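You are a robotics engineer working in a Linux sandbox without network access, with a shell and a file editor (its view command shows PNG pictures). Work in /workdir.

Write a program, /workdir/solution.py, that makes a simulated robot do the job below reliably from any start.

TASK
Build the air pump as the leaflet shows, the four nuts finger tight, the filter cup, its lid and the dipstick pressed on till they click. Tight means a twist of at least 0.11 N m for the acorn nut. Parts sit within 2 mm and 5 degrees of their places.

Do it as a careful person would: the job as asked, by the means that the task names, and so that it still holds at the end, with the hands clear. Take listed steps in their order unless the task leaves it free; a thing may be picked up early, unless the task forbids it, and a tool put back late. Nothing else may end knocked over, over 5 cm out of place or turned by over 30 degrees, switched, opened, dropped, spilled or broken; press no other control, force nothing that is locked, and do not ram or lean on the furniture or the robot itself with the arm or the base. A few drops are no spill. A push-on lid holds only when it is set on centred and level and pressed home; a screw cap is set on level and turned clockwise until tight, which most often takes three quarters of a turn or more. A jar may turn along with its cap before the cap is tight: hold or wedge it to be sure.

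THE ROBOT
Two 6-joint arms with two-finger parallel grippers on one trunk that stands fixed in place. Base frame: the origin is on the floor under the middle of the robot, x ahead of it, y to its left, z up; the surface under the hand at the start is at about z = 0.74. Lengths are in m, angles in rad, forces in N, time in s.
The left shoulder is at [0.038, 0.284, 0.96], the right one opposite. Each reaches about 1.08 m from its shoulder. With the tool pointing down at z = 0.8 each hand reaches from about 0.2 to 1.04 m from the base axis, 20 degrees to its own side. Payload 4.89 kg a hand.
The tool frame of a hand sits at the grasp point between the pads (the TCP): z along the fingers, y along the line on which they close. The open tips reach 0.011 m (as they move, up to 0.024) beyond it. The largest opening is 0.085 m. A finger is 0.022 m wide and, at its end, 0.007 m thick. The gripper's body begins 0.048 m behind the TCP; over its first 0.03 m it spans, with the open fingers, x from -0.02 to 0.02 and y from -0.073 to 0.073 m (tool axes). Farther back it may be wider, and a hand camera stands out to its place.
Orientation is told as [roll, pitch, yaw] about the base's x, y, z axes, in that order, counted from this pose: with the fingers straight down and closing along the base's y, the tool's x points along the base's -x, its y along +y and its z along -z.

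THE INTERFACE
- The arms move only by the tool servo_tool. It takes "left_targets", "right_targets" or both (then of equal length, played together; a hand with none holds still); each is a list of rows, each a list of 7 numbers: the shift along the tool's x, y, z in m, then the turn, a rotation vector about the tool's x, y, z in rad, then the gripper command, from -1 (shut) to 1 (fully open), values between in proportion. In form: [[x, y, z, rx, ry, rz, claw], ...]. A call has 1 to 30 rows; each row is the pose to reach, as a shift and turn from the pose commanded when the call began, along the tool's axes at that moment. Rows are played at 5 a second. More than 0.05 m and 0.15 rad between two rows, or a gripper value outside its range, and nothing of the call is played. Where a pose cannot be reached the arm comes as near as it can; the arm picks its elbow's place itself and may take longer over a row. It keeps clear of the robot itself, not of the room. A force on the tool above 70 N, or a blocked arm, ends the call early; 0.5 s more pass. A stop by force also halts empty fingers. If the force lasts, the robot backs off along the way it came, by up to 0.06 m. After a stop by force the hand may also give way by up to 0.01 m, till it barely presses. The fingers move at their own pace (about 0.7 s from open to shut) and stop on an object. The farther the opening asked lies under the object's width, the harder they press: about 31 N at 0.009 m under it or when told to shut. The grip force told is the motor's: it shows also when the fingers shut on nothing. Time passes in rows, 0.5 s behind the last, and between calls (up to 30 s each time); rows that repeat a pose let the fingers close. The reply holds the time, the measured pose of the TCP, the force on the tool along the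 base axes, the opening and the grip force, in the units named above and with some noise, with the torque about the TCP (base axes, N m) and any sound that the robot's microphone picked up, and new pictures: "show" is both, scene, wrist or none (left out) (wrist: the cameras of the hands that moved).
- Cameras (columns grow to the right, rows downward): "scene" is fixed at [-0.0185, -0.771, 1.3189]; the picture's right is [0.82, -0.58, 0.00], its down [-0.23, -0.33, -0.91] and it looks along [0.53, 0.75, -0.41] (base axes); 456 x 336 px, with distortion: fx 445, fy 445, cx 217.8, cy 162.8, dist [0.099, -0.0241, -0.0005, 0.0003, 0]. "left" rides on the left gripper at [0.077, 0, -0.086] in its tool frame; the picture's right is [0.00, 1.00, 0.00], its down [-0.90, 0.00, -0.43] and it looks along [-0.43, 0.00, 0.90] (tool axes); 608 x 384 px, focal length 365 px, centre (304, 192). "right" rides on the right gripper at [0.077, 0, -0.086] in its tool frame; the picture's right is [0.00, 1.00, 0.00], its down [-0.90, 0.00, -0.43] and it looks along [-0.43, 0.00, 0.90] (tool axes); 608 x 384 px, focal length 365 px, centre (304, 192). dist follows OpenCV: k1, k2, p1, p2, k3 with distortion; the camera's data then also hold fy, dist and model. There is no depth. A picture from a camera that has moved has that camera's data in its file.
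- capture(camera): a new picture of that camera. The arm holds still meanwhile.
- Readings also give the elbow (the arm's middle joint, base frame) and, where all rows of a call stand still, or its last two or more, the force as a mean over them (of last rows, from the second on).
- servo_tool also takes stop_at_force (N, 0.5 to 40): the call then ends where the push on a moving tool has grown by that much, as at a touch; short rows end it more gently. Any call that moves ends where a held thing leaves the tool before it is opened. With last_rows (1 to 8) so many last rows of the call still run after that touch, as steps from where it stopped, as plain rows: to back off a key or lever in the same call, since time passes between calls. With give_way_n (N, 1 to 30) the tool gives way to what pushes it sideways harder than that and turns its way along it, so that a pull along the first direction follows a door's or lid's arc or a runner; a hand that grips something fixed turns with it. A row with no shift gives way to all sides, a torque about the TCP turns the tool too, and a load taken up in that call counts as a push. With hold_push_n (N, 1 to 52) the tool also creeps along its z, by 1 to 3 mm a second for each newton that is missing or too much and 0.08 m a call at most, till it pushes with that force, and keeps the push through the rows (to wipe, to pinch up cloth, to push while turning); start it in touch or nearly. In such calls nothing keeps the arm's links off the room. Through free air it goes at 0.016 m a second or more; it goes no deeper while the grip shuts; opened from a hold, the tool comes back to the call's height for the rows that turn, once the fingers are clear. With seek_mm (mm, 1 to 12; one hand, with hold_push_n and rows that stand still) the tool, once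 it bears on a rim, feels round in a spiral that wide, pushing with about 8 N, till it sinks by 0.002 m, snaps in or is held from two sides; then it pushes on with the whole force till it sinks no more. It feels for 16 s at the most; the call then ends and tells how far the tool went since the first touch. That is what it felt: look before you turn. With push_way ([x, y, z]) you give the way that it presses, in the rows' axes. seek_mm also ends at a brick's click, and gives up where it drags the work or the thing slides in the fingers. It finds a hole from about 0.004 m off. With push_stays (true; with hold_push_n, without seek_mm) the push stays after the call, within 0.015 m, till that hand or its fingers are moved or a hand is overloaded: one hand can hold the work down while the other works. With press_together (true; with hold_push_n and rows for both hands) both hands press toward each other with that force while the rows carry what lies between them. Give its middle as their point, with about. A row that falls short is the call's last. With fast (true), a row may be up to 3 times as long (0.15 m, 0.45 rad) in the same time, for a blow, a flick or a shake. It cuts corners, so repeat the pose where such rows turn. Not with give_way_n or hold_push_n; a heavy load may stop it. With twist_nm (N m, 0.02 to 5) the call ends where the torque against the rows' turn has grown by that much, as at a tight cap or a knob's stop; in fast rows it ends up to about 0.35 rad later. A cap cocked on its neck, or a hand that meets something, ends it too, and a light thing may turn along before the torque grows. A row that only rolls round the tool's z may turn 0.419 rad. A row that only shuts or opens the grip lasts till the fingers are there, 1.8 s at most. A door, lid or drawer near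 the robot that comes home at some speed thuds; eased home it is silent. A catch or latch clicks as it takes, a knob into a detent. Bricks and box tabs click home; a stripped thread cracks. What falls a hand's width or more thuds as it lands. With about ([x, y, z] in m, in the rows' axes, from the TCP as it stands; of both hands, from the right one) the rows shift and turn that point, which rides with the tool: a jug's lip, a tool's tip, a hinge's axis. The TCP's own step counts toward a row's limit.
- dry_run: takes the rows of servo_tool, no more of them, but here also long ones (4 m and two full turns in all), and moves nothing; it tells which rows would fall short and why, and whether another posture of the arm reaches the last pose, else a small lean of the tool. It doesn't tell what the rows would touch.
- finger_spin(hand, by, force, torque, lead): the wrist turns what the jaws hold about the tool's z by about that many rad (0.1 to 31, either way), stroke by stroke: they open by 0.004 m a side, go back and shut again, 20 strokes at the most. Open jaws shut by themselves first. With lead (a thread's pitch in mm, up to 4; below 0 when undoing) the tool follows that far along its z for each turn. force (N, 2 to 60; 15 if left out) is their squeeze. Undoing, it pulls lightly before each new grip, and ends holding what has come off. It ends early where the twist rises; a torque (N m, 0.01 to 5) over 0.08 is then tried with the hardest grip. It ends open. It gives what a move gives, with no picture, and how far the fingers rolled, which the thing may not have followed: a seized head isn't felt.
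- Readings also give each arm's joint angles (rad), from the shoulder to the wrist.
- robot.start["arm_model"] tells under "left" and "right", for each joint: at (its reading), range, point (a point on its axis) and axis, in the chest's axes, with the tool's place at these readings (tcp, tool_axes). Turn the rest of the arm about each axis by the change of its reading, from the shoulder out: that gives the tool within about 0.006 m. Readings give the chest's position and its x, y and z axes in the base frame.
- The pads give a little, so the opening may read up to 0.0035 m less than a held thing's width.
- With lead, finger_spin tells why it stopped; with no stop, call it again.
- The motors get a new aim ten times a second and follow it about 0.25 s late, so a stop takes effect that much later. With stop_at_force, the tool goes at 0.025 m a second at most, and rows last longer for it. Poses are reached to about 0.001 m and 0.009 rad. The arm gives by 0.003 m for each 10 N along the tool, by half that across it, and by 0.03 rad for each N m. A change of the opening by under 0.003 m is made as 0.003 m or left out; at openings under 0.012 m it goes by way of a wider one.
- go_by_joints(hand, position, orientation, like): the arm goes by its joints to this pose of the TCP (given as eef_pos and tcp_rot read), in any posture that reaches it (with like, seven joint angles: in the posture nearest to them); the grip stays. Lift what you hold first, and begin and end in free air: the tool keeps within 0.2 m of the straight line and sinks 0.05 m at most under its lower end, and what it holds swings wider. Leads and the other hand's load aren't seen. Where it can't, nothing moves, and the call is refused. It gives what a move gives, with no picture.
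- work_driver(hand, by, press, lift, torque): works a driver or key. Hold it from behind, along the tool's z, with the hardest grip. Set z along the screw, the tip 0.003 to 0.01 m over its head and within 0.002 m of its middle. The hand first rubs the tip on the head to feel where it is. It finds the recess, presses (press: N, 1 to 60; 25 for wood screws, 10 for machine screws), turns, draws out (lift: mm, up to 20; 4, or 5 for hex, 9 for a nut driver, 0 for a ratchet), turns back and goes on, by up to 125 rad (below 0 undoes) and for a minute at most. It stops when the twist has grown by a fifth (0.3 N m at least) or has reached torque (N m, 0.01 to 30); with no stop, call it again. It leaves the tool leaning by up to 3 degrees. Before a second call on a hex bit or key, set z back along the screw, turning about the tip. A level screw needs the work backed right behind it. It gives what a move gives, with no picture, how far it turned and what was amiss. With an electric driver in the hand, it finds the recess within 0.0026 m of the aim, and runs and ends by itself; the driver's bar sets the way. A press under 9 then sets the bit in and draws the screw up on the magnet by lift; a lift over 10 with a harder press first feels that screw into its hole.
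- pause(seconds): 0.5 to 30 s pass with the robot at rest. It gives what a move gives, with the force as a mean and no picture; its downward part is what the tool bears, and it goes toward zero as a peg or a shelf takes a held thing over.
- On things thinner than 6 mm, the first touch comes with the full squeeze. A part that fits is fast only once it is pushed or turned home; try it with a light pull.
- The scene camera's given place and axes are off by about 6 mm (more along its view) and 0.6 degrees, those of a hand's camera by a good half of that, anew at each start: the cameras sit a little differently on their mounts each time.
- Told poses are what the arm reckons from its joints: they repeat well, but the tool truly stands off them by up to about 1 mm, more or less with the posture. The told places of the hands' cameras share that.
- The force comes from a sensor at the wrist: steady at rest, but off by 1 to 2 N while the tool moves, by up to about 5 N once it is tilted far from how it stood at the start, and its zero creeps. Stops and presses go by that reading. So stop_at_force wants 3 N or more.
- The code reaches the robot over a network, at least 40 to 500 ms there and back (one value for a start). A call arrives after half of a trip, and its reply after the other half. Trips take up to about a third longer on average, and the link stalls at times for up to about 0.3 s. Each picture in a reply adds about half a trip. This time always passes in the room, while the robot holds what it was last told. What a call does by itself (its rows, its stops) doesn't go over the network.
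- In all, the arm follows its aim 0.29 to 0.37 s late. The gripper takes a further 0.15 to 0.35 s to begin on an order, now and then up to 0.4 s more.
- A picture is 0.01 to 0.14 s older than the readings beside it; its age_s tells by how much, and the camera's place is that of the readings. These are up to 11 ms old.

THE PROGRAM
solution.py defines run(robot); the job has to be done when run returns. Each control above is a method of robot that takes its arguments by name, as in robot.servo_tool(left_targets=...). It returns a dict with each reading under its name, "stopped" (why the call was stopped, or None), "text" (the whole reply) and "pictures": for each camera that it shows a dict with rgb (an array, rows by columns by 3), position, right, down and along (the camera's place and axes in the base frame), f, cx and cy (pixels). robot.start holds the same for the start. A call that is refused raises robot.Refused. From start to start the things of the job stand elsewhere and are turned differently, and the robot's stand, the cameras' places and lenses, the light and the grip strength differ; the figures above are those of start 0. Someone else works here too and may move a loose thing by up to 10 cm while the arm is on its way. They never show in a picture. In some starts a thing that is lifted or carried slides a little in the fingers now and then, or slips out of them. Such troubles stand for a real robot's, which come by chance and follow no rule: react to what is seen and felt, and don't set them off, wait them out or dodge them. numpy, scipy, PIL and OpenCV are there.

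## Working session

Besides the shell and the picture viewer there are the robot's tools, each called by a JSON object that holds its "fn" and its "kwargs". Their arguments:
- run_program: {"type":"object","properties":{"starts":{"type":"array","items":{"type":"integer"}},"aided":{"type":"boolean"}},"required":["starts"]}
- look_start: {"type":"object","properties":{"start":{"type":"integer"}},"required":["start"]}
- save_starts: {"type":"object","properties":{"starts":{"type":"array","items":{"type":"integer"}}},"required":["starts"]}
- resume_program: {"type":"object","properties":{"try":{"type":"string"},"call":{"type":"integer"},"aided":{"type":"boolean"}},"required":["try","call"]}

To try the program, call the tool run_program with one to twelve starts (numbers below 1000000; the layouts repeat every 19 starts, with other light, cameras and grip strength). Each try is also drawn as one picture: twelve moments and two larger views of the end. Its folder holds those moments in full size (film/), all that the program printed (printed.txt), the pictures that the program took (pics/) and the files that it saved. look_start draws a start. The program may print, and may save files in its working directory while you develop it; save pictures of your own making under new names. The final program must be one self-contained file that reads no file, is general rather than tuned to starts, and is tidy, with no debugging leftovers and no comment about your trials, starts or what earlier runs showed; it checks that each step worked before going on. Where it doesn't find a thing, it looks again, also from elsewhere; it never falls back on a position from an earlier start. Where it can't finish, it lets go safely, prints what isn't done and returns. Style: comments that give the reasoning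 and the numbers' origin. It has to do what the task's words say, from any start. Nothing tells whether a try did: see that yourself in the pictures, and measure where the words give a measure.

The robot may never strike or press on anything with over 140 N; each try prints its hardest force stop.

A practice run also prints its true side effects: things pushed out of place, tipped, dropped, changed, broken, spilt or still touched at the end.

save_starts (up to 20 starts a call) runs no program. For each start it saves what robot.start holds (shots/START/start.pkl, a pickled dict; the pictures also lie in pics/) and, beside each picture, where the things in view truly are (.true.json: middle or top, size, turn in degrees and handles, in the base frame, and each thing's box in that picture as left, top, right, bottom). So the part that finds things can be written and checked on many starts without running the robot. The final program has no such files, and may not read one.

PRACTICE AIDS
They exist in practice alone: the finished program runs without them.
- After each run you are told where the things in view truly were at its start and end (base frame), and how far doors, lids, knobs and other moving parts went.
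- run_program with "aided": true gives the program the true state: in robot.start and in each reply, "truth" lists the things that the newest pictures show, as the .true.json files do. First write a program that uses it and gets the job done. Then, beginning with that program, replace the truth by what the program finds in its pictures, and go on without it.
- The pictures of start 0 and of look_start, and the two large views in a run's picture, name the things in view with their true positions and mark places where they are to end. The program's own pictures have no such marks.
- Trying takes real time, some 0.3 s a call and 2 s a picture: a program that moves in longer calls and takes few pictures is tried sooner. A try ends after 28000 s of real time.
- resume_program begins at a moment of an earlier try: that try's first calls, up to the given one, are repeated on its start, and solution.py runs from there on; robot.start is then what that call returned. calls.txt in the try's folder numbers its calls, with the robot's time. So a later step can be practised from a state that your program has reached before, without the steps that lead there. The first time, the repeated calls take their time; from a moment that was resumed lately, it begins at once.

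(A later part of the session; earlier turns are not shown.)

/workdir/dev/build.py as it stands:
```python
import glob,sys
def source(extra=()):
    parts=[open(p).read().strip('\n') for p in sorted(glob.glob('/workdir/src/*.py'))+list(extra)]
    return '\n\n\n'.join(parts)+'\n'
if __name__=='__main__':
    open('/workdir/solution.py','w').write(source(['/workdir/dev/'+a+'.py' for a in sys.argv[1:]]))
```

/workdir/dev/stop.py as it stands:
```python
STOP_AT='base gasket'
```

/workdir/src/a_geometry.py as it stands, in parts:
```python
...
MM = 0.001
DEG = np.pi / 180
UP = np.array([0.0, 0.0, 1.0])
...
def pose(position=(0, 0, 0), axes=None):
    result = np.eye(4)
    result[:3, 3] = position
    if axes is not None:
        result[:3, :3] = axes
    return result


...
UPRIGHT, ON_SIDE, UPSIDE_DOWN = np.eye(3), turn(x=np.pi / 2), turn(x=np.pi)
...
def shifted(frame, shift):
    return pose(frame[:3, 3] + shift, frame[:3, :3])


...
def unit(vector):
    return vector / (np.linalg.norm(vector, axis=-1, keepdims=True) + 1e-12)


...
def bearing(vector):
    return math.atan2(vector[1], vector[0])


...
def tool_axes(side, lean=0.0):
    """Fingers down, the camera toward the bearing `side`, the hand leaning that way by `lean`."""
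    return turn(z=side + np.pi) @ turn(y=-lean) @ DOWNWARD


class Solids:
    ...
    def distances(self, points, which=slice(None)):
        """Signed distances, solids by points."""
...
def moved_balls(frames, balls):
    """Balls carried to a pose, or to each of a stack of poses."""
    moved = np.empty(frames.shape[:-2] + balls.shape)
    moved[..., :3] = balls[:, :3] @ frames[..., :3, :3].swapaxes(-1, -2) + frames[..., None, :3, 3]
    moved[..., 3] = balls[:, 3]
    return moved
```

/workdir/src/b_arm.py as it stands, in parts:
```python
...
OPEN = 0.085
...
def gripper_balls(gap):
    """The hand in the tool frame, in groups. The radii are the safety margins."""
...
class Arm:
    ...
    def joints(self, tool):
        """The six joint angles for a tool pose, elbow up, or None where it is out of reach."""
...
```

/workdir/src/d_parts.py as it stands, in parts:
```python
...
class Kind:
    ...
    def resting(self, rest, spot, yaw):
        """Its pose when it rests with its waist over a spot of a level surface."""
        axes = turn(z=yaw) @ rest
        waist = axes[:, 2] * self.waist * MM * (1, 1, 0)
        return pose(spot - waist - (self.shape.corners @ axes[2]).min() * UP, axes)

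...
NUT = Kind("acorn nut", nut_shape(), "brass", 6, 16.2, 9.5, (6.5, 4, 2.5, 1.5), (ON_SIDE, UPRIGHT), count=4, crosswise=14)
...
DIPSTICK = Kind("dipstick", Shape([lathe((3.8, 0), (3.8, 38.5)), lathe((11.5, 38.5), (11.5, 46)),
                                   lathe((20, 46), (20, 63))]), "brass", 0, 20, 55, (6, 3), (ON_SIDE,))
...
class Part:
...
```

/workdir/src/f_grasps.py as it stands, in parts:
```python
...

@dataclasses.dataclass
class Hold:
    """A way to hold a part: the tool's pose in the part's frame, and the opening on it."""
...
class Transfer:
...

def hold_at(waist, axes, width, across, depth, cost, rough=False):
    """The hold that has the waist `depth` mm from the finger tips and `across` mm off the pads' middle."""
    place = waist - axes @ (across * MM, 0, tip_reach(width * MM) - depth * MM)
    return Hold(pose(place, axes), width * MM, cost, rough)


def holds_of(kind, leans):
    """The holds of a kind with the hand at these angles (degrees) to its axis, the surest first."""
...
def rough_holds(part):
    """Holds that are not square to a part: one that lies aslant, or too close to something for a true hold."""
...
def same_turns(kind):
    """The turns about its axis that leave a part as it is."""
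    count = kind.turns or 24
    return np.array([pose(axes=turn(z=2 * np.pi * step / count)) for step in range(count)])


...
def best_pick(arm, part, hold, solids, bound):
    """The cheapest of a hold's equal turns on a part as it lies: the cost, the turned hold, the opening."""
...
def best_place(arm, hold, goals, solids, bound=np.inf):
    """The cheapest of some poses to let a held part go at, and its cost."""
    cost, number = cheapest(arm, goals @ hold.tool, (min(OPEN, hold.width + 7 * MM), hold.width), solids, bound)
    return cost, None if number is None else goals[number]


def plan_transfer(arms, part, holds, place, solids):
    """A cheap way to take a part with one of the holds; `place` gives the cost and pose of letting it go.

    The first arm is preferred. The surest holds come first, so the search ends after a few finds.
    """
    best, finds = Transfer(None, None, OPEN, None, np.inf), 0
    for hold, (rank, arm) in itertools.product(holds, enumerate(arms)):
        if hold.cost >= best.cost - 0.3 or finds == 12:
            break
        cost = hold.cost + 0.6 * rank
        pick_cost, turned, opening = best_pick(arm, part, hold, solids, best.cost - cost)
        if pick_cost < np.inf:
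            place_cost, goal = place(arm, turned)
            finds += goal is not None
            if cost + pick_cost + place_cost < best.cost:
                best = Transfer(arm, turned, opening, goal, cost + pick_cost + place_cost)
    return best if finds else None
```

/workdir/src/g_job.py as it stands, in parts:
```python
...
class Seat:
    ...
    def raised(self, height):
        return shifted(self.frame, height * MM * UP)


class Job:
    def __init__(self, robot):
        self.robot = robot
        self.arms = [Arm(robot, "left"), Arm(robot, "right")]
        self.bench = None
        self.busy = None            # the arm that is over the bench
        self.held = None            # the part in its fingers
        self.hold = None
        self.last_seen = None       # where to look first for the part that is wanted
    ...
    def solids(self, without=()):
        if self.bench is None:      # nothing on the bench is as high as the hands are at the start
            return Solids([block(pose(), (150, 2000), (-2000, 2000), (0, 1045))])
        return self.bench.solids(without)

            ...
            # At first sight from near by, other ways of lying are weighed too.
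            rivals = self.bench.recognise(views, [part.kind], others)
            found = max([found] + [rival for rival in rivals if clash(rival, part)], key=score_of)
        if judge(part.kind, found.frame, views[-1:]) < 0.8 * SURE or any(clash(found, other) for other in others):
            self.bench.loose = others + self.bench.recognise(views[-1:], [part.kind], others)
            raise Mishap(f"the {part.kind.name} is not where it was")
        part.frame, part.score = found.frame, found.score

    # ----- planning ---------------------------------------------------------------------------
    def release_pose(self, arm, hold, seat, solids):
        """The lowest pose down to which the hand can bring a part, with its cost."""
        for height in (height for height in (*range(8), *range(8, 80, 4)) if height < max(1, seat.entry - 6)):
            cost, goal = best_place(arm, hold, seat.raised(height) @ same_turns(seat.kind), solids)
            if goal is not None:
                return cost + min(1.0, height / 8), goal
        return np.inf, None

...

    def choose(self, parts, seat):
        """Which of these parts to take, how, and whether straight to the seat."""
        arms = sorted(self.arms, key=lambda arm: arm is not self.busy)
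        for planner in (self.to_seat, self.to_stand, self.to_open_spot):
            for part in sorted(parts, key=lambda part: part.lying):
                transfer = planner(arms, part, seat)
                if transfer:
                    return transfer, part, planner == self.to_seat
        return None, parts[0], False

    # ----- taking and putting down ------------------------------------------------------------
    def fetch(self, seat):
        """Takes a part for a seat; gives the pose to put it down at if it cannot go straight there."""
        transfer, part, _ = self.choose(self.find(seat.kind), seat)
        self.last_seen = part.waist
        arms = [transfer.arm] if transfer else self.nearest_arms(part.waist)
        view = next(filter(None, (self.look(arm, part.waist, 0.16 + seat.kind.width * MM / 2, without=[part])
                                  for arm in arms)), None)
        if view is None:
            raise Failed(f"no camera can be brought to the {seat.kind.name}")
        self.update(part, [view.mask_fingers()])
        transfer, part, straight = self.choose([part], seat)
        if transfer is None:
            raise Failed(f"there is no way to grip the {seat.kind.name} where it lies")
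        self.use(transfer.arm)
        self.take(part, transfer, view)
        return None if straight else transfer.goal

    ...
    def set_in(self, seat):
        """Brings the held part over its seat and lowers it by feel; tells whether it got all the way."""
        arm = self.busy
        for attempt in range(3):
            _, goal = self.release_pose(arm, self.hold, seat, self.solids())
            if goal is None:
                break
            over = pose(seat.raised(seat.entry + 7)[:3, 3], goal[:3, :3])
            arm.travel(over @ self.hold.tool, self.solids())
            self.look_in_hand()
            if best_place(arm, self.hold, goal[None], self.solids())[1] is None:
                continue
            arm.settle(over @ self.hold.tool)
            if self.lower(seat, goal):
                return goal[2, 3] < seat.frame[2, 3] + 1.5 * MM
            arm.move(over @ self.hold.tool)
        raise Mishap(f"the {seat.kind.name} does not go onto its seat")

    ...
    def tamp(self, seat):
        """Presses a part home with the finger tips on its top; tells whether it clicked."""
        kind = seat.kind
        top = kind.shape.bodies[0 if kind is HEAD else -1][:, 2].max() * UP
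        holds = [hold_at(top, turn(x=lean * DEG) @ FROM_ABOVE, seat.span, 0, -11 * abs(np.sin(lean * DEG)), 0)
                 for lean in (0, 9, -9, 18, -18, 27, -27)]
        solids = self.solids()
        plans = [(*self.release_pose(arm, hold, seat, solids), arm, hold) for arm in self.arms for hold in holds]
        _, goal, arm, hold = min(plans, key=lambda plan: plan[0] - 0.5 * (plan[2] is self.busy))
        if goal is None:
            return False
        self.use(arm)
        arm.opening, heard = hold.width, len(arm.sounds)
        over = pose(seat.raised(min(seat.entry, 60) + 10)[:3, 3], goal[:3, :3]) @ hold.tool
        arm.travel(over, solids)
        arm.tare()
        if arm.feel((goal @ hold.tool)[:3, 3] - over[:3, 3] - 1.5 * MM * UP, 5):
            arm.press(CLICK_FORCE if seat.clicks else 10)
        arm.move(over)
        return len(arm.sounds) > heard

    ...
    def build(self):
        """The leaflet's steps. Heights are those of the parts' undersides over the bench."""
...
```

```bash
cd /workdir && python3 - <<'E'
p='/workdir/src/g_job.py'; s=open(p).read()
old=s[s.index("    # ----- planning"):s.index("    # ----- taking and putting down")]
s=s.replace(old,"")
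old=s[s.index("@dataclasses.dataclass\nclass Seat:"):s.index("class Job:")]
seat=old
s=s.replace(old,"")
s=s.replace("self.release_pose(arm, self.hold, seat, self.solids())","release_pose(arm, self.hold, seat, self.solids())")
s=s.replace("*self.release_pose(arm, hold, seat, solids)","*release_pose(arm, hold, seat, solids)")
s=s.replace('''    def fetch(self, seat):''','''    def choose(self, parts, seat):
        """Which of these parts to take, how, and whether straight to the seat."""
        arms = sorted(self.arms, key=lambda arm: arm is not self.busy)
        for way in (Planner.to_seat, Planner.to_stand, Planner.to_open_spot):
            for part in sorted(parts, key=lambda part: part.lying):
                transfer = way(Planner(self.bench, arms, part, seat), part)
                if transfer:
                    return transfer, part, way is Planner.to_seat
        return None, parts[0], False

    def fetch(self, seat):''')
open(p,'w').write(s)

p='/workdir/src/f_grasps.py'; s=open(p).read()
s=s.replace("def hold_at(",seat+"def hold_at(",1)
s=s[:s.index("def plan_transfer(")]
s+='''def release_pose(arm, hold, seat, solids):
    """The cost of bringing a part to its seat with a hold, and the lowest pose down to which the hand can go along."""
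    for height in (*range(8), *range(8, 80, 4)):
        if height < max(1, seat.entry - 6):
            cost, goal = best_place(arm, hold, seat.raised(height) @ same_turns(seat.kind), solids)
            if goal is not None:
                return cost + min(1.0, height / 8), goal
    return np.inf, None


class Planner:
    """The ways to bring one part nearer to its seat. Each gives a Transfer, or None if it cannot be done."""

    def __init__(self, bench, arms, part, seat):
        self.bench, self.arms, self.seat, self.kind = bench, arms, seat, part.kind
        self.origin, self.solids = part.waist, bench.solids([part])

    def transfer(self, part, holds, place):
        """A cheap way to take the part with one of the holds; `place` gives the cost and pose of letting it go.

        The first arm is preferred. The surest holds come first, so the search ends after a few finds.
        """
        best, finds = Transfer(None, None, OPEN, None, np.inf), 0
        for hold, (rank, arm) in itertools.product(holds, enumerate(self.arms)):
            if hold.cost >= best.cost - 0.3 or finds == 12:
                break
            cost = hold.cost + 0.6 * rank
            pick_cost, turned, opening = best_pick(arm, part, hold, self.solids, best.cost - cost)
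            if pick_cost < np.inf:
                place_cost, goal = place(arm, turned)
                finds += goal is not None
                if cost + pick_cost + place_cost < best.cost:
                    best = Transfer(arm, turned, opening, goal, cost + pick_cost + place_cost)
        return best if finds else None

    @functools.cached_property
    def spots(self):
        """Roomy spots on the bench, from which an arm can take the part on to its seat; the nearest first."""
        def reaches(arm, point):
            return any(arm.joints(pose(point + 0.03 * UP, tool_axes(side))) is not None for side in (0, np.pi))

        seat = self.seat.frame[:3, 3]
        arms = [arm for arm in self.arms if reaches(arm, seat)]
        spots = np.array([self.bench.spot(x, y) for x in range(-185, 101, 15) for y in range(-540, 451, 15)])
        room = self.solids.distances(spots + 5 * MM * UP)[1:].min(0) - self.kind.width * MM / 2
        costs = (np.linalg.norm(spots - self.origin, axis=1) + np.linalg.norm(spots - seat, axis=1)
                 + 12 * np.maximum(0, 0.06 - room))
        chosen = []
        for index in np.argsort(costs):
            spot = spots[index]
            if (room[index] > 0.025 and len(chosen) < 12 and all(math.dist(spot, other) > 0.05 for other in chosen)
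                    and any(reaches(arm, spot * 1.03) for arm in arms)):
                chosen.append(spot)
        return chosen

    def set_down(self, arm, hold, choices):
        """The cost and pose of the best place on the bench; `choices` are stacks of poses, the likeliest first."""
        # A finger's corner may reach the bench first; the part then drops these last millimetres.
        hand = moved_balls(choices[0][0] @ hold.tool, np.vstack(gripper_balls(hold.width)))
        drop = max(0.6 * MM, self.bench.height + 0.2 * MM - (hand[:, 2] - hand[:, 3]).min())
        best = np.inf, None
        for number, goals in enumerate(choices if drop < 3.5 * MM else ()):
            extra = 0.1 * number + drop / (3 * MM)
            cost, goal = best_place(arm, hold, pose(drop * UP) @ goals, self.solids, best[0] - extra)
            if goal is not None:
                best = cost + extra, shifted(goal, -drop * UP)
        return best

    def to_seat(self, part):
        holds = holds_of(self.kind, self.seat.leans)
        if self.kind is NUT:        # to be turned, it is held by two flats on the tool's axis
            holds = [hold for hold in holds if hold.width < 15 * MM and np.hypot(*hold.tool[:2, 3]) < 0.1 * MM]
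        return self.transfer(part, holds, lambda arm, hold: release_pose(arm, hold, self.seat, self.solids))

    def to_stand(self, part):
        """Stands the part upright where it is easily taken again."""
        if self.kind is DIPSTICK or not self.spots:
            return None
        if part.aslant:
            # A plate that has slid off the ends of its rails lies on them again 22 mm farther uphill.
            goal = shifted(part.frame, -22 * MM * unit(part.frame[:3, 2] * (1, 1, 0)) + 9 * MM * UP)
            return self.transfer(part, rough_holds(part), lambda arm, hold: best_place(arm, hold, goal[None], self.solids))
        # A lying part is taken with the hand leaning one way and let go with it leaning the other way.
        leans = (54, -54, 45, -45, 36, -36) if part.lying else (0, 9, -9, 18, -18, 27, -27, 36, -36)
        choices = [np.array([self.kind.resting(UPRIGHT, spot, yaw) for yaw in np.arange(0, 360, 20) * DEG])
                   for spot in self.spots]
        return self.transfer(part, holds_of(self.kind, leans), lambda arm, hold: self.set_down(arm, hold, choices))

    def to_open_spot(self, part):
        """Lays a lying part down where, and pointing so that, the hand can lean enough to take it on."""
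        holds = holds_of(self.kind, [side * lean for lean in range(54, 127, 9) for side in (1, -1)]) + rough_holds(part)
        if not part.lying or not self.transfer(part, holds, lambda arm, hold: (0, part.frame)):
            return None
        # The hand leans toward the part's top, and does so most easily toward the robot.
        for way, spot in itertools.product((180, 135, 225, 90, 270), self.spots[:6]):
            goal = self.kind.resting(part.frame[:3, :3], spot, way * DEG - bearing(part.frame[:3, 2]))
            transfer = self.transfer(part, holds, lambda arm, hold: self.set_down(arm, hold, [goal[None]]))
            if transfer and (self.to_seat(Part(self.kind, goal)) or self.to_stand(Part(self.kind, goal))):
                return transfer
        return None
'''
open(p,'w').write(s)
E
cd dev; timeout 550 python3 plan.py -v 015_start2 | tail -n +14 | head -30 | cut -c1-200
```

```text
  acorn nut       bench right  cost 7.1 open 28 pick [-134.    2.    7.] side -77 lean 36 place [-140.  -15.    0.] side 110 lean 54 1.0s
  acorn nut       seat  right  cost 0.1 open 26 pick [-140.  -15.    9.] side-160 lean  0 place +0 side-120 lean  0 0.0s
  acorn nut       bench right  cost 7.9 open 28 pick [  25. -412.    7.] side 152 lean 36 place [-125. -150.    0.] side 110 lean 54 1.9s
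  acorn nut       seat  right  cost 0.1 open 26 pick [-125. -150.    9.] side-160 lean  0 place +0 side-120 lean  0 0.1s
  acorn nut       bench right  cost 7.0 open 28 pick [-163.   71.    8.] side-121 lean 36 place [-140.    0.    0.] side 110 lean 54 1.2s
  acorn nut       seat  right  cost 0.1 open 26 pick [-140.    0.    9.] side-160 lean  0 place +0 side-120 lean  0 0.0s
  acorn nut       bench right rough cost 6.2 open 34 pick [-51.  83.   7.] side 105 lean 15 place [-131.   75.    7.] side  64 lean 15 2.4s
  acorn nut       bench right  cost 7.3 open 28 pick [-140.   75.    7.] side 180 lean 36 place [-185.   45.    0.] side 110 lean 54 1.0s
  acorn nut       seat  right  cost 0.1 open 26 pick [-185.   45.    9.] side-160 lean  0 place +0 side-120 lean  0 0.0s
  filter cup      seat  right  cost 0.1 open 55 pick [  85. -440.    7.] side-120 lean  0 place +0 side -90 lean  0 0.1s
  filter element  seat  right  cost 0.0 open 42 pick [-100. -229.   17.] side-165 lean  0 place +0 side-105 lean  0 0.3s
  filter lid      seat  right  cost 0.1 open 57 pick [ -75. -402.   18.] side 165 lean  0 place +0 side-105 lean  0 0.1s
  dipstick        bench right  cost 0.3 open 32 pick [ -11. -146.    9.] side-148 lean  0 place [   5. -150.   10.] side  -0 lean  0 0.6s
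  dipstick        seat  right  cost 4.9 open 32 pick [ -50. -150.   10.] side  -0 lean 45 place +0 side 180 lean 45 0.6s
  cpu 57 sim 572
```

```bash
cd /workdir && echo "STOP_AT='acorn nut'" > dev/stop.py; python3 dev/build.py log stop
```

```text
(no output)
```

{"fn": "run_program", "kwargs": {"starts": [2,4,6,7], "aided": true}}

```text
start 2: the program ran to its end; ended at 446 s after 175 calls; force stops 0; side effects: none; picture: runs/016_start2/film.png
truly, at the start (base frame, m): base gasket middle [0.536, 0.235, 0.762], turned -89.0 degrees; copper gasket middle [0.45, 0.344, 0.762], turned -86.0 degrees; head gasket middle [0.53, 0.342, 0.762], turned -90.0 degrees; valve plate middle [0.439, 0.233, 0.765], turned -85.0 degrees; finned cylinder middle [0.391, -0.106, 0.77], turned 91.0 degrees; intake valve middle [0.557, -0.056, 0.748], turned -171.0 degrees; outlet valve middle [0.409, 0.052, 0.748], turned -69.0 degrees; cylinder head middle [0.309, 0.368, 0.756], turned 156.0 degrees; stud washer middle [0.535, -0.115, 0.76], turned -90.0 degrees; stud washer middle [0.535, -0.165, 0.76], turned -90.0 degrees; stud washer middle [0.535, -0.215, 0.76], turned -90.0 degrees; stud washer middle [0.535, -0.265, 0.76], turned -90.0 degrees; filter element middle [0.39, -0.2, 0.751], turned 46.0 degrees; acorn nut middle [0.439, 0.112, 0.747], turned -48.0 degrees; acorn nut middle [0.327, 0.1, 0.747], turned -31.0 degrees; acorn nut middle [0.356, 0.032, 0.747], turned 13.0 degrees
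truly, at the end (base frame, m): copper gasket middle [0.49, 0.03, 0.887], turned -90.0 degrees; head gasket middle [0.49, 0.03, 0.897], turned -90.0 degrees; valve plate middle [0.49, 0.03, 0.892], turned -90.0 degrees; finned cylinder middle [0.49, 0.03, 0.856], turned 90.0 degrees; cylinder head middle [0.309, 0.368, 0.756], turned 156.0 degrees; stud washer middle [0.535, -0.165, 0.76], turned -90.0 degrees; stud washer middle [0.535, -0.215, 0.76], turned -90.0 degrees; stud washer middle [0.535, -0.265, 0.76], turned -90.0 degrees; filter element middle [0.39, -0.2, 0.751], turned 46.0 degrees; acorn nut middle [0.514, -0.383, 0.747], turned -118.0 degrees; filter cup middle [0.575, -0.41, 0.749], turned -167.0 degrees; filter lid middle [0.415, -0.372, 0.754], turned -16.0 degrees; oil dipstick middle [0.46, -0.128, 0.75], turned 121.0 degrees; rotor vane middle [0.41, -0.635, 0.762], turned 0.0 degrees; rotor vane middle [0.41, -0.671, 0.762], turned 0.0 degrees; end plate middle [0.53, -0.67, 0.747], turned -115.0 degrees
Stopped: row 1 steps farther than a row can; nothing moved.
Not fitted: cylinder head, washer, acorn nut, filter cup, filter element, filter lid, dipstick.

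start 4: the program ran to its end; ended at 181 s after 61 calls; force stops 0; side effects: none; picture: runs/016_start4/film.png
truly, at the start (base frame, m): base gasket middle [0.482, 0.181, 0.762], turned -86.0 degrees; copper gasket middle [0.394, 0.3, 0.762], turned -85.0 degrees; head gasket middle [0.48, 0.295, 0.762], turned -86.0 degrees; valve plate middle [0.386, 0.17, 0.765], turned -95.0 degrees; finned cylinder middle [0.291, 0.276, 0.77], turned -115.0 degrees; intake valve middle [0.395, -0.129, 0.748], turned 156.0 degrees; outlet valve middle [0.4, -0.179, 0.748], turned -44.0 degrees; cylinder head middle [0.306, -0.019, 0.756], turned -45.0 degrees; stud washer middle [0.485, -0.165, 0.76], turned -90.0 degrees; stud washer middle [0.485, -0.215, 0.76], turned -90.0 degrees; stud washer middle [0.485, -0.265, 0.76], turned -90.0 degrees; stud washer middle [0.485, -0.315, 0.76], turned -90.0 degrees; acorn nut middle [0.409, -0.267, 0.747], turned -10.0 degrees; acorn nut middle [0.347, -0.402, 0.747], turned -27.0 degrees; acorn nut middle [0.247, -0.132, 0.747], turned 6.0 degrees; acorn nut middle [0.549, -0.178, 0.747], turned 126.0 degrees
truly, at the end (base frame, m): base gasket middle [0.44, -0.02, 0.826], turned -91.0 degrees; copper gasket middle [0.394, 0.3, 0.762], turned -85.0 degrees; head gasket middle [0.48, 0.295, 0.762], turned -86.0 degrees; valve plate middle [0.386, 0.17, 0.765], turned -95.0 degrees; finned cylinder middle [0.291, 0.276, 0.77], turned -115.0 degrees; outlet valve middle [0.4, -0.179, 0.748], turned -44.0 degrees; stud washer middle [0.485, -0.165, 0.76], turned -90.0 degrees; stud washer middle [0.485, -0.215, 0.76], turned -90.0 degrees; stud washer middle [0.485, -0.265, 0.76], turned -90.0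 degrees; stud washer middle [0.485, -0.315, 0.76], turned -90.0 degrees; acorn nut middle [0.409, -0.267, 0.747], turned -10.0 degrees; acorn nut middle [0.347, -0.402, 0.747], turned -27.0 degrees; acorn nut middle [0.549, -0.178, 0.747], turned 126.0 degrees; filter lid middle [0.306, -0.231, 0.754], turned -141.0 degrees; oil dipstick middle [0.548, -0.299, 0.75], turned 149.0 degrees; rotor vane middle [0.36, -0.685, 0.762], turned 0.0 degrees
Stopped: row 1 steps farther than a row can; nothing moved.
Not fitted: finned cylinder, copper gasket, valve plate, intake valve, outlet valve, head gasket, cylinder head, washer, acorn nut, filter cup, filter element, filter lid, dipstick.

start 6: the program ran to its end; ended at 225 s after 78 calls; force stops 0; side effects: none; picture: runs/016_start6/film.png
truly, at the start (base frame, m): base gasket middle [0.63, 0.227, 0.762], turned -90.0 degrees; copper gasket middle [0.554, 0.334, 0.761], turned -93.0 degrees; head gasket middle [0.63, 0.342, 0.762], turned -90.0 degrees; valve plate middle [0.537, 0.221, 0.765], turned -97.0 degrees; finned cylinder middle [0.428, 0.049, 0.77], turned -74.0 degrees; intake valve middle [0.702, -0.145, 0.748], turned 45.0 degrees; outlet valve middle [0.513, 0.034, 0.748], turned 68.0 degrees; cylinder head middle [0.435, 0.224, 0.756], turned -122.0 degrees; stud washer middle [0.635, -0.115, 0.76], turned -90.0 degrees; stud washer middle [0.635, -0.165, 0.76], turned -90.0 degrees; stud washer middle [0.635, -0.215, 0.76], turned -90.0 degrees; stud washer middle [0.635, -0.265, 0.76], turned -90.0 degrees; filter element middle [0.566, -0.265, 0.751], turned -3.0 degrees; acorn nut middle [0.595, 0.109, 0.747], turned 73.0 degrees; acorn nut middle [0.389, -0.071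, 0.747], turned 12.0 degrees; acorn nut middle [0.523, -0.107, 0.747], turned 87.0 degrees
truly, at the end (base frame, m): base gasket middle [0.59, 0.03, 0.826], turned -90.0 degrees; copper gasket middle [0.554, 0.334, 0.761], turned -93.0 degrees; head gasket middle [0.63, 0.342, 0.762], turned -90.0 degrees; valve plate middle [0.537, 0.221, 0.765], turned -97.0 degrees; finned cylinder middle [0.59, 0.03, 0.856], turned -90.0 degrees; intake valve middle [0.702, -0.145, 0.748], turned 45.0 degrees; outlet valve middle [0.513, 0.034, 0.748], turned 68.0 degrees; cylinder head middle [0.435, 0.224, 0.756], turned -122.0 degrees; stud washer middle [0.635, -0.115, 0.76], turned -90.0 degrees; stud washer middle [0.635, -0.165, 0.76], turned -90.0 degrees; stud washer middle [0.635, -0.215, 0.76], turned -90.0 degrees; stud washer middle [0.635, -0.265, 0.76], turned -90.0 degrees; filter element middle [0.566, -0.265, 0.751], turned -3.0 degrees; acorn nut middle [0.595, 0.109, 0.747], turned 73.0 degrees; acorn nut middle [0.523, -0.107, 0.747], turned 87.0 degrees; filter cup middle [0.553, -0.158, 0.749], turned 179.0 degrees
Stopped: there is no way to grip the copper gasket where it lies.
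Not fitted: copper gasket, valve plate, intake valve, outlet valve, head gasket, cylinder head, washer, acorn nut, filter cup, filter element, filter lid, dipstick.

start 7: the program ran to its end; ended at 584 s after 260 calls; force stops 0; side effects: none; picture: runs/016_start7/film.png
truly, at the start (base frame, m): base gasket middle [0.723, 0.223, 0.762], turned -94.0 degrees; copper gasket middle [0.637, 0.338, 0.762], turned -90.0 degrees; head gasket middle [0.73, 0.342, 0.762], turned -90.0 degrees; valve plate middle [0.635, 0.227, 0.765], turned -90.0 degrees; finned cylinder middle [0.555, 0.095, 0.77], turned 44.0 degrees; intake valve middle [0.608, -0.026, 0.748], turned -143.0 degrees; outlet valve middle [0.504, -0.209, 0.748], turned -20.0 degrees; cylinder head middle [0.516, 0.324, 0.756], turned 84.0 degrees; stud washer middle [0.735, -0.115, 0.76], turned -90.0 degrees; stud washer middle [0.735, -0.165, 0.76], turned -90.0 degrees; stud washer middle [0.735, -0.215, 0.76], turned -90.0 degrees; stud washer middle [0.735, -0.265, 0.76], turned -90.0 degrees; filter element middle [0.792, -0.025, 0.751], turned 26.0 degrees; acorn nut middle [0.695, -0.34, 0.747], turned -56.0 degrees; acorn nut middle [0.689, -0.147, 0.747], turned -50.0 degrees; acorn nut middle [0.775, -0.153, 0.747], turned 159.0 degrees
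truly, at the end (base frame, m): base gasket middle [0.69, 0.03, 0.826], turned -91.0 degrees; copper gasket middle [0.691, 0.029, 0.887], turned 90.0 degrees; head gasket middle [0.69, 0.029, 0.897], turned 90.0 degrees; valve plate middle [0.691, 0.029, 0.892], turned -90.0 degrees; finned cylinder middle [0.69, 0.03, 0.856], turned -90.0 degrees; cylinder head middle [0.69, 0.021, 0.914], turned -90.0 degrees; stud washer middle [0.671, 0.061, 0.925], turned 15.0 degrees; stud washer middle [0.71, 0.06, 0.925], turned 179.0 degrees; stud washer middle [0.671, -0.001, 0.925], turned -16.0 degrees; filter element middle [0.792, -0.025, 0.751], turned 26.0 degrees; acorn nut middle [0.695, -0.34, 0.747], turned -56.0 degrees; acorn nut middle [0.689, -0.147, 0.747], turned -50.0 degrees; acorn nut middle [0.775, -0.153, 0.747], turned 159.0 degrees; acorn nut middle [0.604, -0.188, 0.747], turned 111.0 degrees; filter cup middle [0.537, -0.138, 0.749], turned -66.0 degrees; filter lid middle [0.716, -0.436, 0.754], turned 115.0 degrees
Stopped: stop.
Not fitted: acorn nut, filter cup, filter element, filter lid, dipstick.
```

```bash
cd /workdir; cut -c1-170 runs/016_start7/log.txt | grep -v -E 'settle left \[ ?-?0\.[0-4]* +-?0\.[0-4]* +-?0\.[0-9]*\]'
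```

```text
   11.1 find_pump [691.1  28.  740.7] yaw0 tilt0.0 [5.4s]
  103.3 survey pump [690.4  29.5 740.6] yaw 0.01 offsets [array([0., 0., 0.]), array([ 0.4, -0.1,  0.2])] found 20 missing [] weak [('copper gasket', 0.58)] [37.9s]
  103.3 ===== base gasket calls 37
  103.3 choose left  straight=True cost 2.8 open 70 pick [ 32.7 193.5  36.7] side86 lean1 place [  0.    0.  119.8] side90 lean0 
  140.3 update #17 [ 32.4 193.4  20.9] yaw176 tilt0.3 score 0.96 err[-0.3 -0.   0.2] tilt0 [1.7s]
  140.3 choose left  straight=True cost 2.2 open 70 pick [ 32.4 193.4  36.2] side86 lean0 place [  0.    0.  119.8] side90 lean0 
  145.8 update #18 [ 32.4 193.5  20.8] yaw176 tilt0.2 score 0.93 err[-0.2  0.   0.1] tilt0 
  148.2 feel False by 8.7 -> [ 32.3 193.6  35.8] F[-0.1  0.6  0.5] 
  149.6 grip ask 48.0 gap 58.0 force 27 
  155.5 in_fingers #19 moved(tool) [ 0.3  0.  -0. ] rot [0.  0.2 0. ] support 0.86 (was 0.70) err[-0.2 -0.3  1. ] tilt0 
  162.5 feel False by 99.6 -> [  0.3  -0.1 117.4] F[-0.2  0.5  0. ] 
  162.5 lower True lacking -2.0 goal over seat 20.0 
  163.8 grip ask 65.0 gap 65.6 force 0 
  170.4 seen_on #20 off [-0.3 -0.1  0.1] tilt 0.4 seat:err[ 0.4 -0.5 -0.2] tilt0 
  170.4 ===== finned cylinder calls 54
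  170.4 choose left  straight=True cost 0.6 open 70 pick [-135.3   65.5   56.9] side-136 lean0 place [  0.    0.  143.6] side90 lean0 
  174.9 update #21 [-135.6   65.6    0. ] yaw134 tilt0.0 score 0.97 err[-0.2  0.1  0.6] tilt0 [1.7s]
  174.9 choose left  straight=True cost 0.6 open 70 pick [-135.6   65.6   57.6] side-136 lean0 place [  0.    0.  143.6] side90 lean0 
  181.0 update #22 [-135.7   65.6   -0.2] yaw134 tilt0.0 score 0.92 err[-0.3  0.1  0.4] tilt0 
  184.3 feel False by 25.0 -> [-135.7   65.5   57.3] F[-0.2  0.1  1. ] 
  185.8 grip ask 48.0 gap 58.0 force 31 
  194.2 in_fingers #23 moved(tool) [0. 0. 0.] rot [-0.  -0.4  0. ] support 0.89 (was 0.81) err[0.5 0.3 1. ] tilt0 
  195.5 settle left [-0.1  0.1  0. ] 
  202.4 feel True by 117.9 -> [  0.2   0.6 143.9] F[-0.2 -0.2 -1.9] 
  202.4 lower True lacking 0.4 goal over seat 0.0 
  204.2 grip ask 65.0 gap 65.6 force 0 
  207.6 seen_on #24 off [ 0.5 -0.   0.4] tilt 0.5 seat:err[ 0.4 -0.5  0.6] tilt0 
  207.6 ===== copper gasket calls 70
  207.6 choose left  straight=True cost 1.1 open 70 pick [-53.1 308.2  36.4] side-90 lean1 place [  0.    0.  166.6] side90 lean0 
  213.7 update #25 [-53.4 307.8  19.9] yaw0 tilt0.7 score 0.91 err[-0.  -0.6 -0.6] tilt0 [1.5s]
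  213.7 choose left  straight=True cost 1.1 open 70 pick [-53.3 308.   35.4] side-90 lean1 place [  0.    0.  166.6] side90 lean0 
  221.7 update #26 [-53.5 307.8  20.1] yaw0 tilt0.2 score 0.87 err[-0.1 -0.7 -0.3] tilt0 
  225.6 settle left [-0.8 -0.2  0.4] 
  226.9 feel False by 9.0 -> [-52.6 307.7  36. ] F[-0.2 -0.1  0.8] 
  228.2 grip ask 48.0 gap 58.0 force 26 
  238.5 in_fingers #27 moved(tool) [-0.4 -0.  -0.3] rot [ 0.3 -0.1 -0.2] support 0.80 (was 0.55) err[ 0.3  0.5 -0.5] tilt1 
  243.3 feel False by 53.4 -> [  0.1   0.4 165. ] F[0.1 0.2 0.1] 
  243.3 lower True lacking -1.6 goal over seat 5.0 
  244.6 grip ask 65.0 gap 64.8 force 0 
  248.0 seen_on #28 off [-0.1 -0.3 -0.1] tilt 0.3 seat:err[0.4 0.5 0.6] tilt0 
  248.0 ===== valve plate calls 90
  248.0 choose left  straight=True cost 0.8 open 70 pick [-55.7 197.9  38.4] side90 lean1 place [  0.    0.  168.6] side90 lean0 
  252.8 update #29 [-55.7 197.4  19.2] yaw-0 tilt1.1 score 0.91 err[-0.3 -0.  -1.2] tilt0 [1.5s]
  252.8 choose left  straight=True cost 0.8 open 70 pick [-55.6 197.7  36.8] side90 lean1 place [  0.    0.  168.6] side90 lean0 
  257.7 update #30 [-55.6 197.4  20. ] yaw-0 tilt0.8 score 0.85 err[-0.2  0.  -0.5] tilt0 
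  260.3 feel False by 13.0 -> [-55.8 197.6  37.7] F[ 0.2 -0.9  0.6] 
  261.8 grip ask 48.0 gap 58.0 force 31 
  267.9 in_fingers #31 moved(tool) [ 0.3 -0.2 -0.5] rot [0.1 0.2 0. ] support 0.82 (was 0.72) err[-0.1 -0.  -0.3] tilt1 
  272.7 feel False by 52.8 -> [  0.2  -0.4 166.3] F[ 0.3 -0.9 -1.1] 
  272.7 lower True lacking -1.9 goal over seat 3.0 
  274.0 grip ask 65.0 gap 65.6 force 0 
  277.4 seen_on #32 off [ 0.2 -0.2 -0.6] tilt 0.3 seat:err[0.4 0.5 0.6] tilt0 
  277.4 ===== intake valve calls 106
  277.4 choose left  straight=True cost 1.8 open 29 pick [-85.  -56.8  30.5] side-165 lean9 place [  0.2   7.9 182.7] side-90 lean9 
  281.9 update #33 [-82.1 -55.7  -0.5] yaw0 tilt0.0 score 0.82 err[ 0.3 -0.1 -0.1] tilt0 
  281.9 choose left  straight=True cost 1.7 open 29 pick [-85.5 -56.6  31.2] side-165 lean9 place [  0.2   7.9 182.7] side-90 lean9 
  288.1 update #34 [-82.  -55.7  -0.6] yaw0 tilt0.0 score 0.79 err[ 0.4 -0.2 -0.2] tilt0 
  290.5 feel False by 11.5 -> [-85.8 -56.6  31. ] F[0.2 0.1 0.7] 
  292.0 grip ask 6.7 gap 16.8 force 26 
  299.6 in_fingers #35 moved(tool) [ 0.2 -0.1  0.1] rot [-0.   1.8  0. ] support 0.70 (was 0.55) err[ 0.1 -0.2 -0.4] tilt0 
  302.2 feel True by 13.9 -> [  0.2   6.8 185.4] F[0.1 0.4 0.1] 
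  303.3 feel False by 4.2 -> [  0.3   6.7 181.9] F[ 0.  -1.   1.1] 
  303.3 lower True lacking -0.8 goal over seat 0.0 
  305.1 grip ask 23.8 gap 23.6 force 0 
  317.0 seen_on #37 off [ 0.1  0.2 -0.2] tilt 1.1 seat:err[ 0.6 -0.   0.4] tilt0 
  317.0 ===== outlet valve calls 125
  317.0 choose left  straight=True cost 1.3 open 29 pick [-185.8 -238.8   29.8] side135 lean0 place [  0.2 -11.8 181.4] side90 lean0 
  322.5 update #38 [-186.4 -238.7    0.3] yaw0 tilt0.0 score 0.85 err[ 0.  -0.2  0.7] tilt0 
  322.5 choose left  straight=True cost 1.3 open 29 pick [-186.4 -238.7   30.8] side135 lean0 place [  0.2 -11.8 181.4] side90 lean0 
  327.5 update #39 [-186.4 -238.9   -0.8] yaw0 tilt0.0 score 0.75 err[ 0.  -0.4 -0.4] tilt0 
  330.1 feel False by 12.7 -> [-186.6 -239.1   29.6] F[ 0.  -0.5  0.8] 
  331.4 grip ask 6.7 gap 16.8 force 26 
  338.8 in_fingers #40 moved(tool) [-0. -0. -0.] rot [-0.  -1.3 -0. ] support 0.63 (was 0.59) err[-0.4 -0.  -0.8] tilt0 
  342.6 settle left [-0.5 -0.   0.2] 
  344.2 feel True by 13.3 -> [  1.1 -12.5 184.7] F[-0.2 -0.3  1.8] 
  345.3 feel False by 5.0 -> [  1.  -12.2 180.5] F[ 0.2 -0.5  2.1] 
  345.3 lower True lacking -0.7 goal over seat 0.0 
  346.6 grip ask 23.8 gap 23.2 force 0 
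  350.2 seen_on #41 off [ 0.  -0.1  0.1] tilt 0.5 seat:err[-0.4 -0.2  0.4] tilt0 
  350.2 ===== head gasket calls 145
  350.2 choose left  straight=True cost 1.0 open 70 pick [ 39.6 313.   36.2] side-90 lean1 place [  0.    0.  176.3] side90 lean0 
  356.2 update #42 [ 39.4 312.6  21.1] yaw0 tilt0.5 score 0.87 err[-0.2  0.2  0.4] tilt0 [1.4s]
  356.2 choose left  straight=True cost 1.0 open 70 pick [ 39.4 312.7  36.4] side-90 lean0 place [  0.    0.  176.3] side90 lean0 
  363.3 update #43 [ 39.5 312.5  21. ] yaw-0 tilt0.3 score 0.87 err[-0.1  0.   0.3] tilt0 
  365.7 feel False by 8.7 -> [ 39. 312.  36.] F[-0.1 -0.4  0.7] 
  367.0 grip ask 48.0 gap 58.0 force 27 
  377.1 in_fingers #44 moved(tool) [ 0.   0.1 -0. ] rot [-0. -0.  0.] support 0.79 (was 0.79) err[ 0.  -0.   0.8] tilt0 
  381.0 settle left [-0.4  0.5  0.4] 
  382.5 feel True by 43.5 -> [  0.1  -0.9 209.5] F[-0.6 -0.6  0.2] 
  385.0 feel False by 35.6 -> [  0.2  -0.7 174.6] F[-0.4 -0.2  1.5] 
  385.0 lower True lacking -0.8 goal over seat 4.0 
  386.3 grip ask 65.0 gap 64.8 force 0 
  389.9 seen_on #45 off [ 0.5 -0.2 -0.1] tilt 0.1 seat:err[-0.6  0.5  0.3] tilt0 
  389.9 ===== cylinder head calls 166
  389.9 choose left  straight=True cost 0.1 open 70 pick [-175.2  286.4   28. ] side-96 lean0 place [  0.    0.  186.1] side90 lean0 
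  396.1 update #46 [-175.3  286.1   -1.1] yaw174 tilt0.0 score 0.94 err[-0.  -0.1  0.1] tilt0 [1.6s]
  396.1 choose left  straight=True cost 0.1 open 70 pick [-175.3  286.1   27.5] side-96 lean0 place [  0.    0.  186.1] side90 lean0 
  403.9 update #47 [-175.2  286.2   -0.8] yaw174 tilt0.0 score 0.90 err[ 0.  -0.1  0.3] tilt0 
  407.1 feel False by 27.2 -> [-175.3  286.1   27.6] F[ 0.4 -1.1  0.3] 
  408.5 grip ask 48.0 gap 58.0 force 31 
  418.4 in_fingers #48 moved(tool) [ 0.1 -0.1 -0.4] rot [ 0.1 -0.4  0.1] support 0.81 (was 0.73) err[0.1 1.1 0.4] tilt0 
  422.4 settle left [ 0.1 -1.   0. ] 
  425.6 feel False by 46.4 -> [  0.4   0.2 185.3] F[-0.8 -0.1  1.1] 
  425.6 lower True lacking -0.3 goal over seat 0.0 
  426.9 grip ask 65.0 gap 65.6 force 0 
  430.3 seen_on #49 off [ 0.2 -0.2 -0.8] tilt 0.2 seat:err[0.4 0.2 0.7] tilt0 
  430.3 ===== washer calls 186
  430.3 choose left  straight=True cost 0.9 open 29 pick [  41.6 -193.9   43.4] side165 lean9 place [ 20.4  34.3 208. ] side75 lean9 
  435.9 update #50 [  44.5 -195.    17.9] yaw0 tilt0.0 score 0.92 err[-0.  -0.5 -0.7] tilt0 
  435.9 choose left  straight=True cost 0.9 open 29 pick [  41.2 -194.2   40.4] side165 lean9 place [ 20.4  34.3 208. ] side75 lean9 
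  444.1 update #51 [  44.9 -194.9   19.5] yaw0 tilt0.0 score 0.87 err[ 0.3 -0.4  0.8] tilt0 
  446.3 feel False by 7.6 -> [  42.  -193.6   42.3] F[-0.1 -0.3  0.6] 
  447.6 grip ask 6.8 gap 16.8 force 27 
  455.6 in_fingers #52 moved(tool) [-0.1  0.  -0. ] rot [-0. -1.  0.] support 0.73 (was 0.70) err[ 0.3 -0.6  0.5] tilt2 
  457.5 settle left [0.  0.5 0.3] 
  459.2 feel False by 18.1 -> [ 20.3  33.2 208.3] F[-0.6 -1.   4.1] 
  459.2 lower True lacking 0.3 goal over seat 2.0 
  460.6 grip ask 23.8 gap 24.0 force 0 
  464.3 seen_on #53 off [0.3 0.1 0.5] tilt 0.2 seat:err[-0.1  0.5 -0.1] tilt0 
  464.3 ===== washer calls 203
  464.3 choose left  straight=True cost 1.1 open 29 pick [  42.5 -242.3   43.4] side135 lean9 place [-22.9 -31.  208. ] side-180 lean9 
  470.1 update #54 [  44.4 -244.9   18.6] yaw0 tilt0.0 score 0.93 err[-0.2 -0.4 -0.1] tilt0 
  470.1 choose left  straight=True cost 1.1 open 29 pick [  42.  -242.5   41. ] side135 lean9 place [-22.9 -31.  208. ] side-180 lean9 
  477.3 update #55 [  44.7 -244.9   19.9] yaw0 tilt0.0 score 0.89 err[ 0.2 -0.4  1.3] tilt0 
  480.6 feel False by 7.6 -> [  42.8 -242.3   42. ] F[-0.7  0.2  0.9] 
  481.9 grip ask 6.8 gap 16.8 force 26 
  487.9 in_fingers #56 moved(tool) [0.3 0.1 0. ] rot [-0.  -0.6  0. ] support 0.74 (was 0.64) err[-0.1 -0.5  0.7] tilt2 
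  490.7 feel False by 17.3 -> [-21.6 -32.5 208. ] F[-0.4  0.   1.6] 
  490.7 lower True lacking -0.7 goal over seat 3.0 
  492.0 grip ask 23.8 gap 24.0 force 0 
  495.6 seen_on #57 off [ 0.1 -0.  -0.9] tilt 0.1 seat:err[-0.1 -0.5 -0.1] tilt0 
  495.6 ===== washer calls 220
  495.6 choose right  straight=True cost 1.2 open 29 pick [  44.8 -294.8   43.4] side-105 lean0 place [ 19.5 -31.  208.2] side-165 lean0 
  510.1 update #58 [  45.  -294.7   18.2] yaw0 tilt0.0 score 0.97 err[ 0.4 -0.2 -0.4] tilt0 
  510.1 choose right  straight=True cost 0.6 open 29 pick [  45.  -294.7   41. ] side-105 lean0 place [ 19.5 -31.  208.2] side-165 lean0 
  513.7 update #59 [  44.8 -295.    20.4] yaw0 tilt0.0 score 0.93 err[ 0.3 -0.5  1.7] tilt0 
  515.8 feel False by 6.3 -> [  44.5 -295.4   42.6] F[-0.3  0.7  0.7] 
  517.4 grip ask 6.8 gap 16.8 force 28 
  524.2 in_fingers #60 moved(tool) [ 0.5 -0.1  0.1] rot [-0.   0.1  0. ] support 0.69 (was 0.50) err[-0.4 -0.2  1.6] tilt0 
  526.8 feel True by 18.0 -> [ 19.4 -30.6 217.2] F[-0.3  0.2  0. ] 
  528.1 feel False by 11.0 -> [ 19.4 -31.  207.3] F[-1.1  0.5  3.8] 
  528.1 lower True lacking -0.4 goal over seat 2.0 
  529.4 grip ask 23.8 gap 23.6 force 0 
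  539.8 seen_on #62 off [ 0.  -0.  -0.2] tilt 0.5 seat:err[-0.1  0.5 -0.1] tilt0 
  539.8 ===== washer calls 240
  539.8 choose right  straight=True cost 0.6 open 29 pick [  44.8 -145.1   43. ] side-120 lean0 place [-19.5  31.  208.2] side-150 lean0 
  544.7 update #63 [  44.7 -144.7   17.8] yaw0 tilt0.0 score 0.95 err[ 0.1 -0.1 -0.8] tilt0 
  544.7 choose right  straight=True cost 0.6 open 29 pick [  44.7 -144.7   40.5] side180 lean0 place [-19.5  31.  208.2] side-150 lean0 
  552.9 update #64 [  45.  -144.8   19.5] yaw0 tilt0.0 score 0.92 err[ 0.4 -0.3  0.9] tilt0 
  555.0 feel False by 6.3 -> [  44.5 -144.6   41.8] F[0.1 0.5 0.2] 
  556.6 grip ask 6.8 gap 16.8 force 26 
  563.1 in_fingers #65 moved(tool) [0.1 0.  0.5] rot [-0.  -5.1 -0. ] support 0.82 (was 0.70) err[0.6 0.2 0.2] tilt1 
  567.1 in_fingers #66 moved(tool) [ 0. -0. -0.] rot [-0. -0. -0.] support 0.74 (was 0.74) err[ 0.8 -0.1  0.2] tilt5 
  569.9 feel False by 17.8 -> [-19.5  32.8 207.9] F[-0.2  0.8  1.4] 
  569.9 lower True lacking -0.3 goal over seat 2.0 
  571.4 grip ask 23.8 gap 23.6 force 0 
  575.5 seen_on #67 off [-0.3  0.1  0.3] tilt 0.2 seat:err[-0.1 -0.5 -0.1] tilt0 
  575.5 ===== acorn nut calls 258
  584.0 end, cpu 75 calls 260 pics 68
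```

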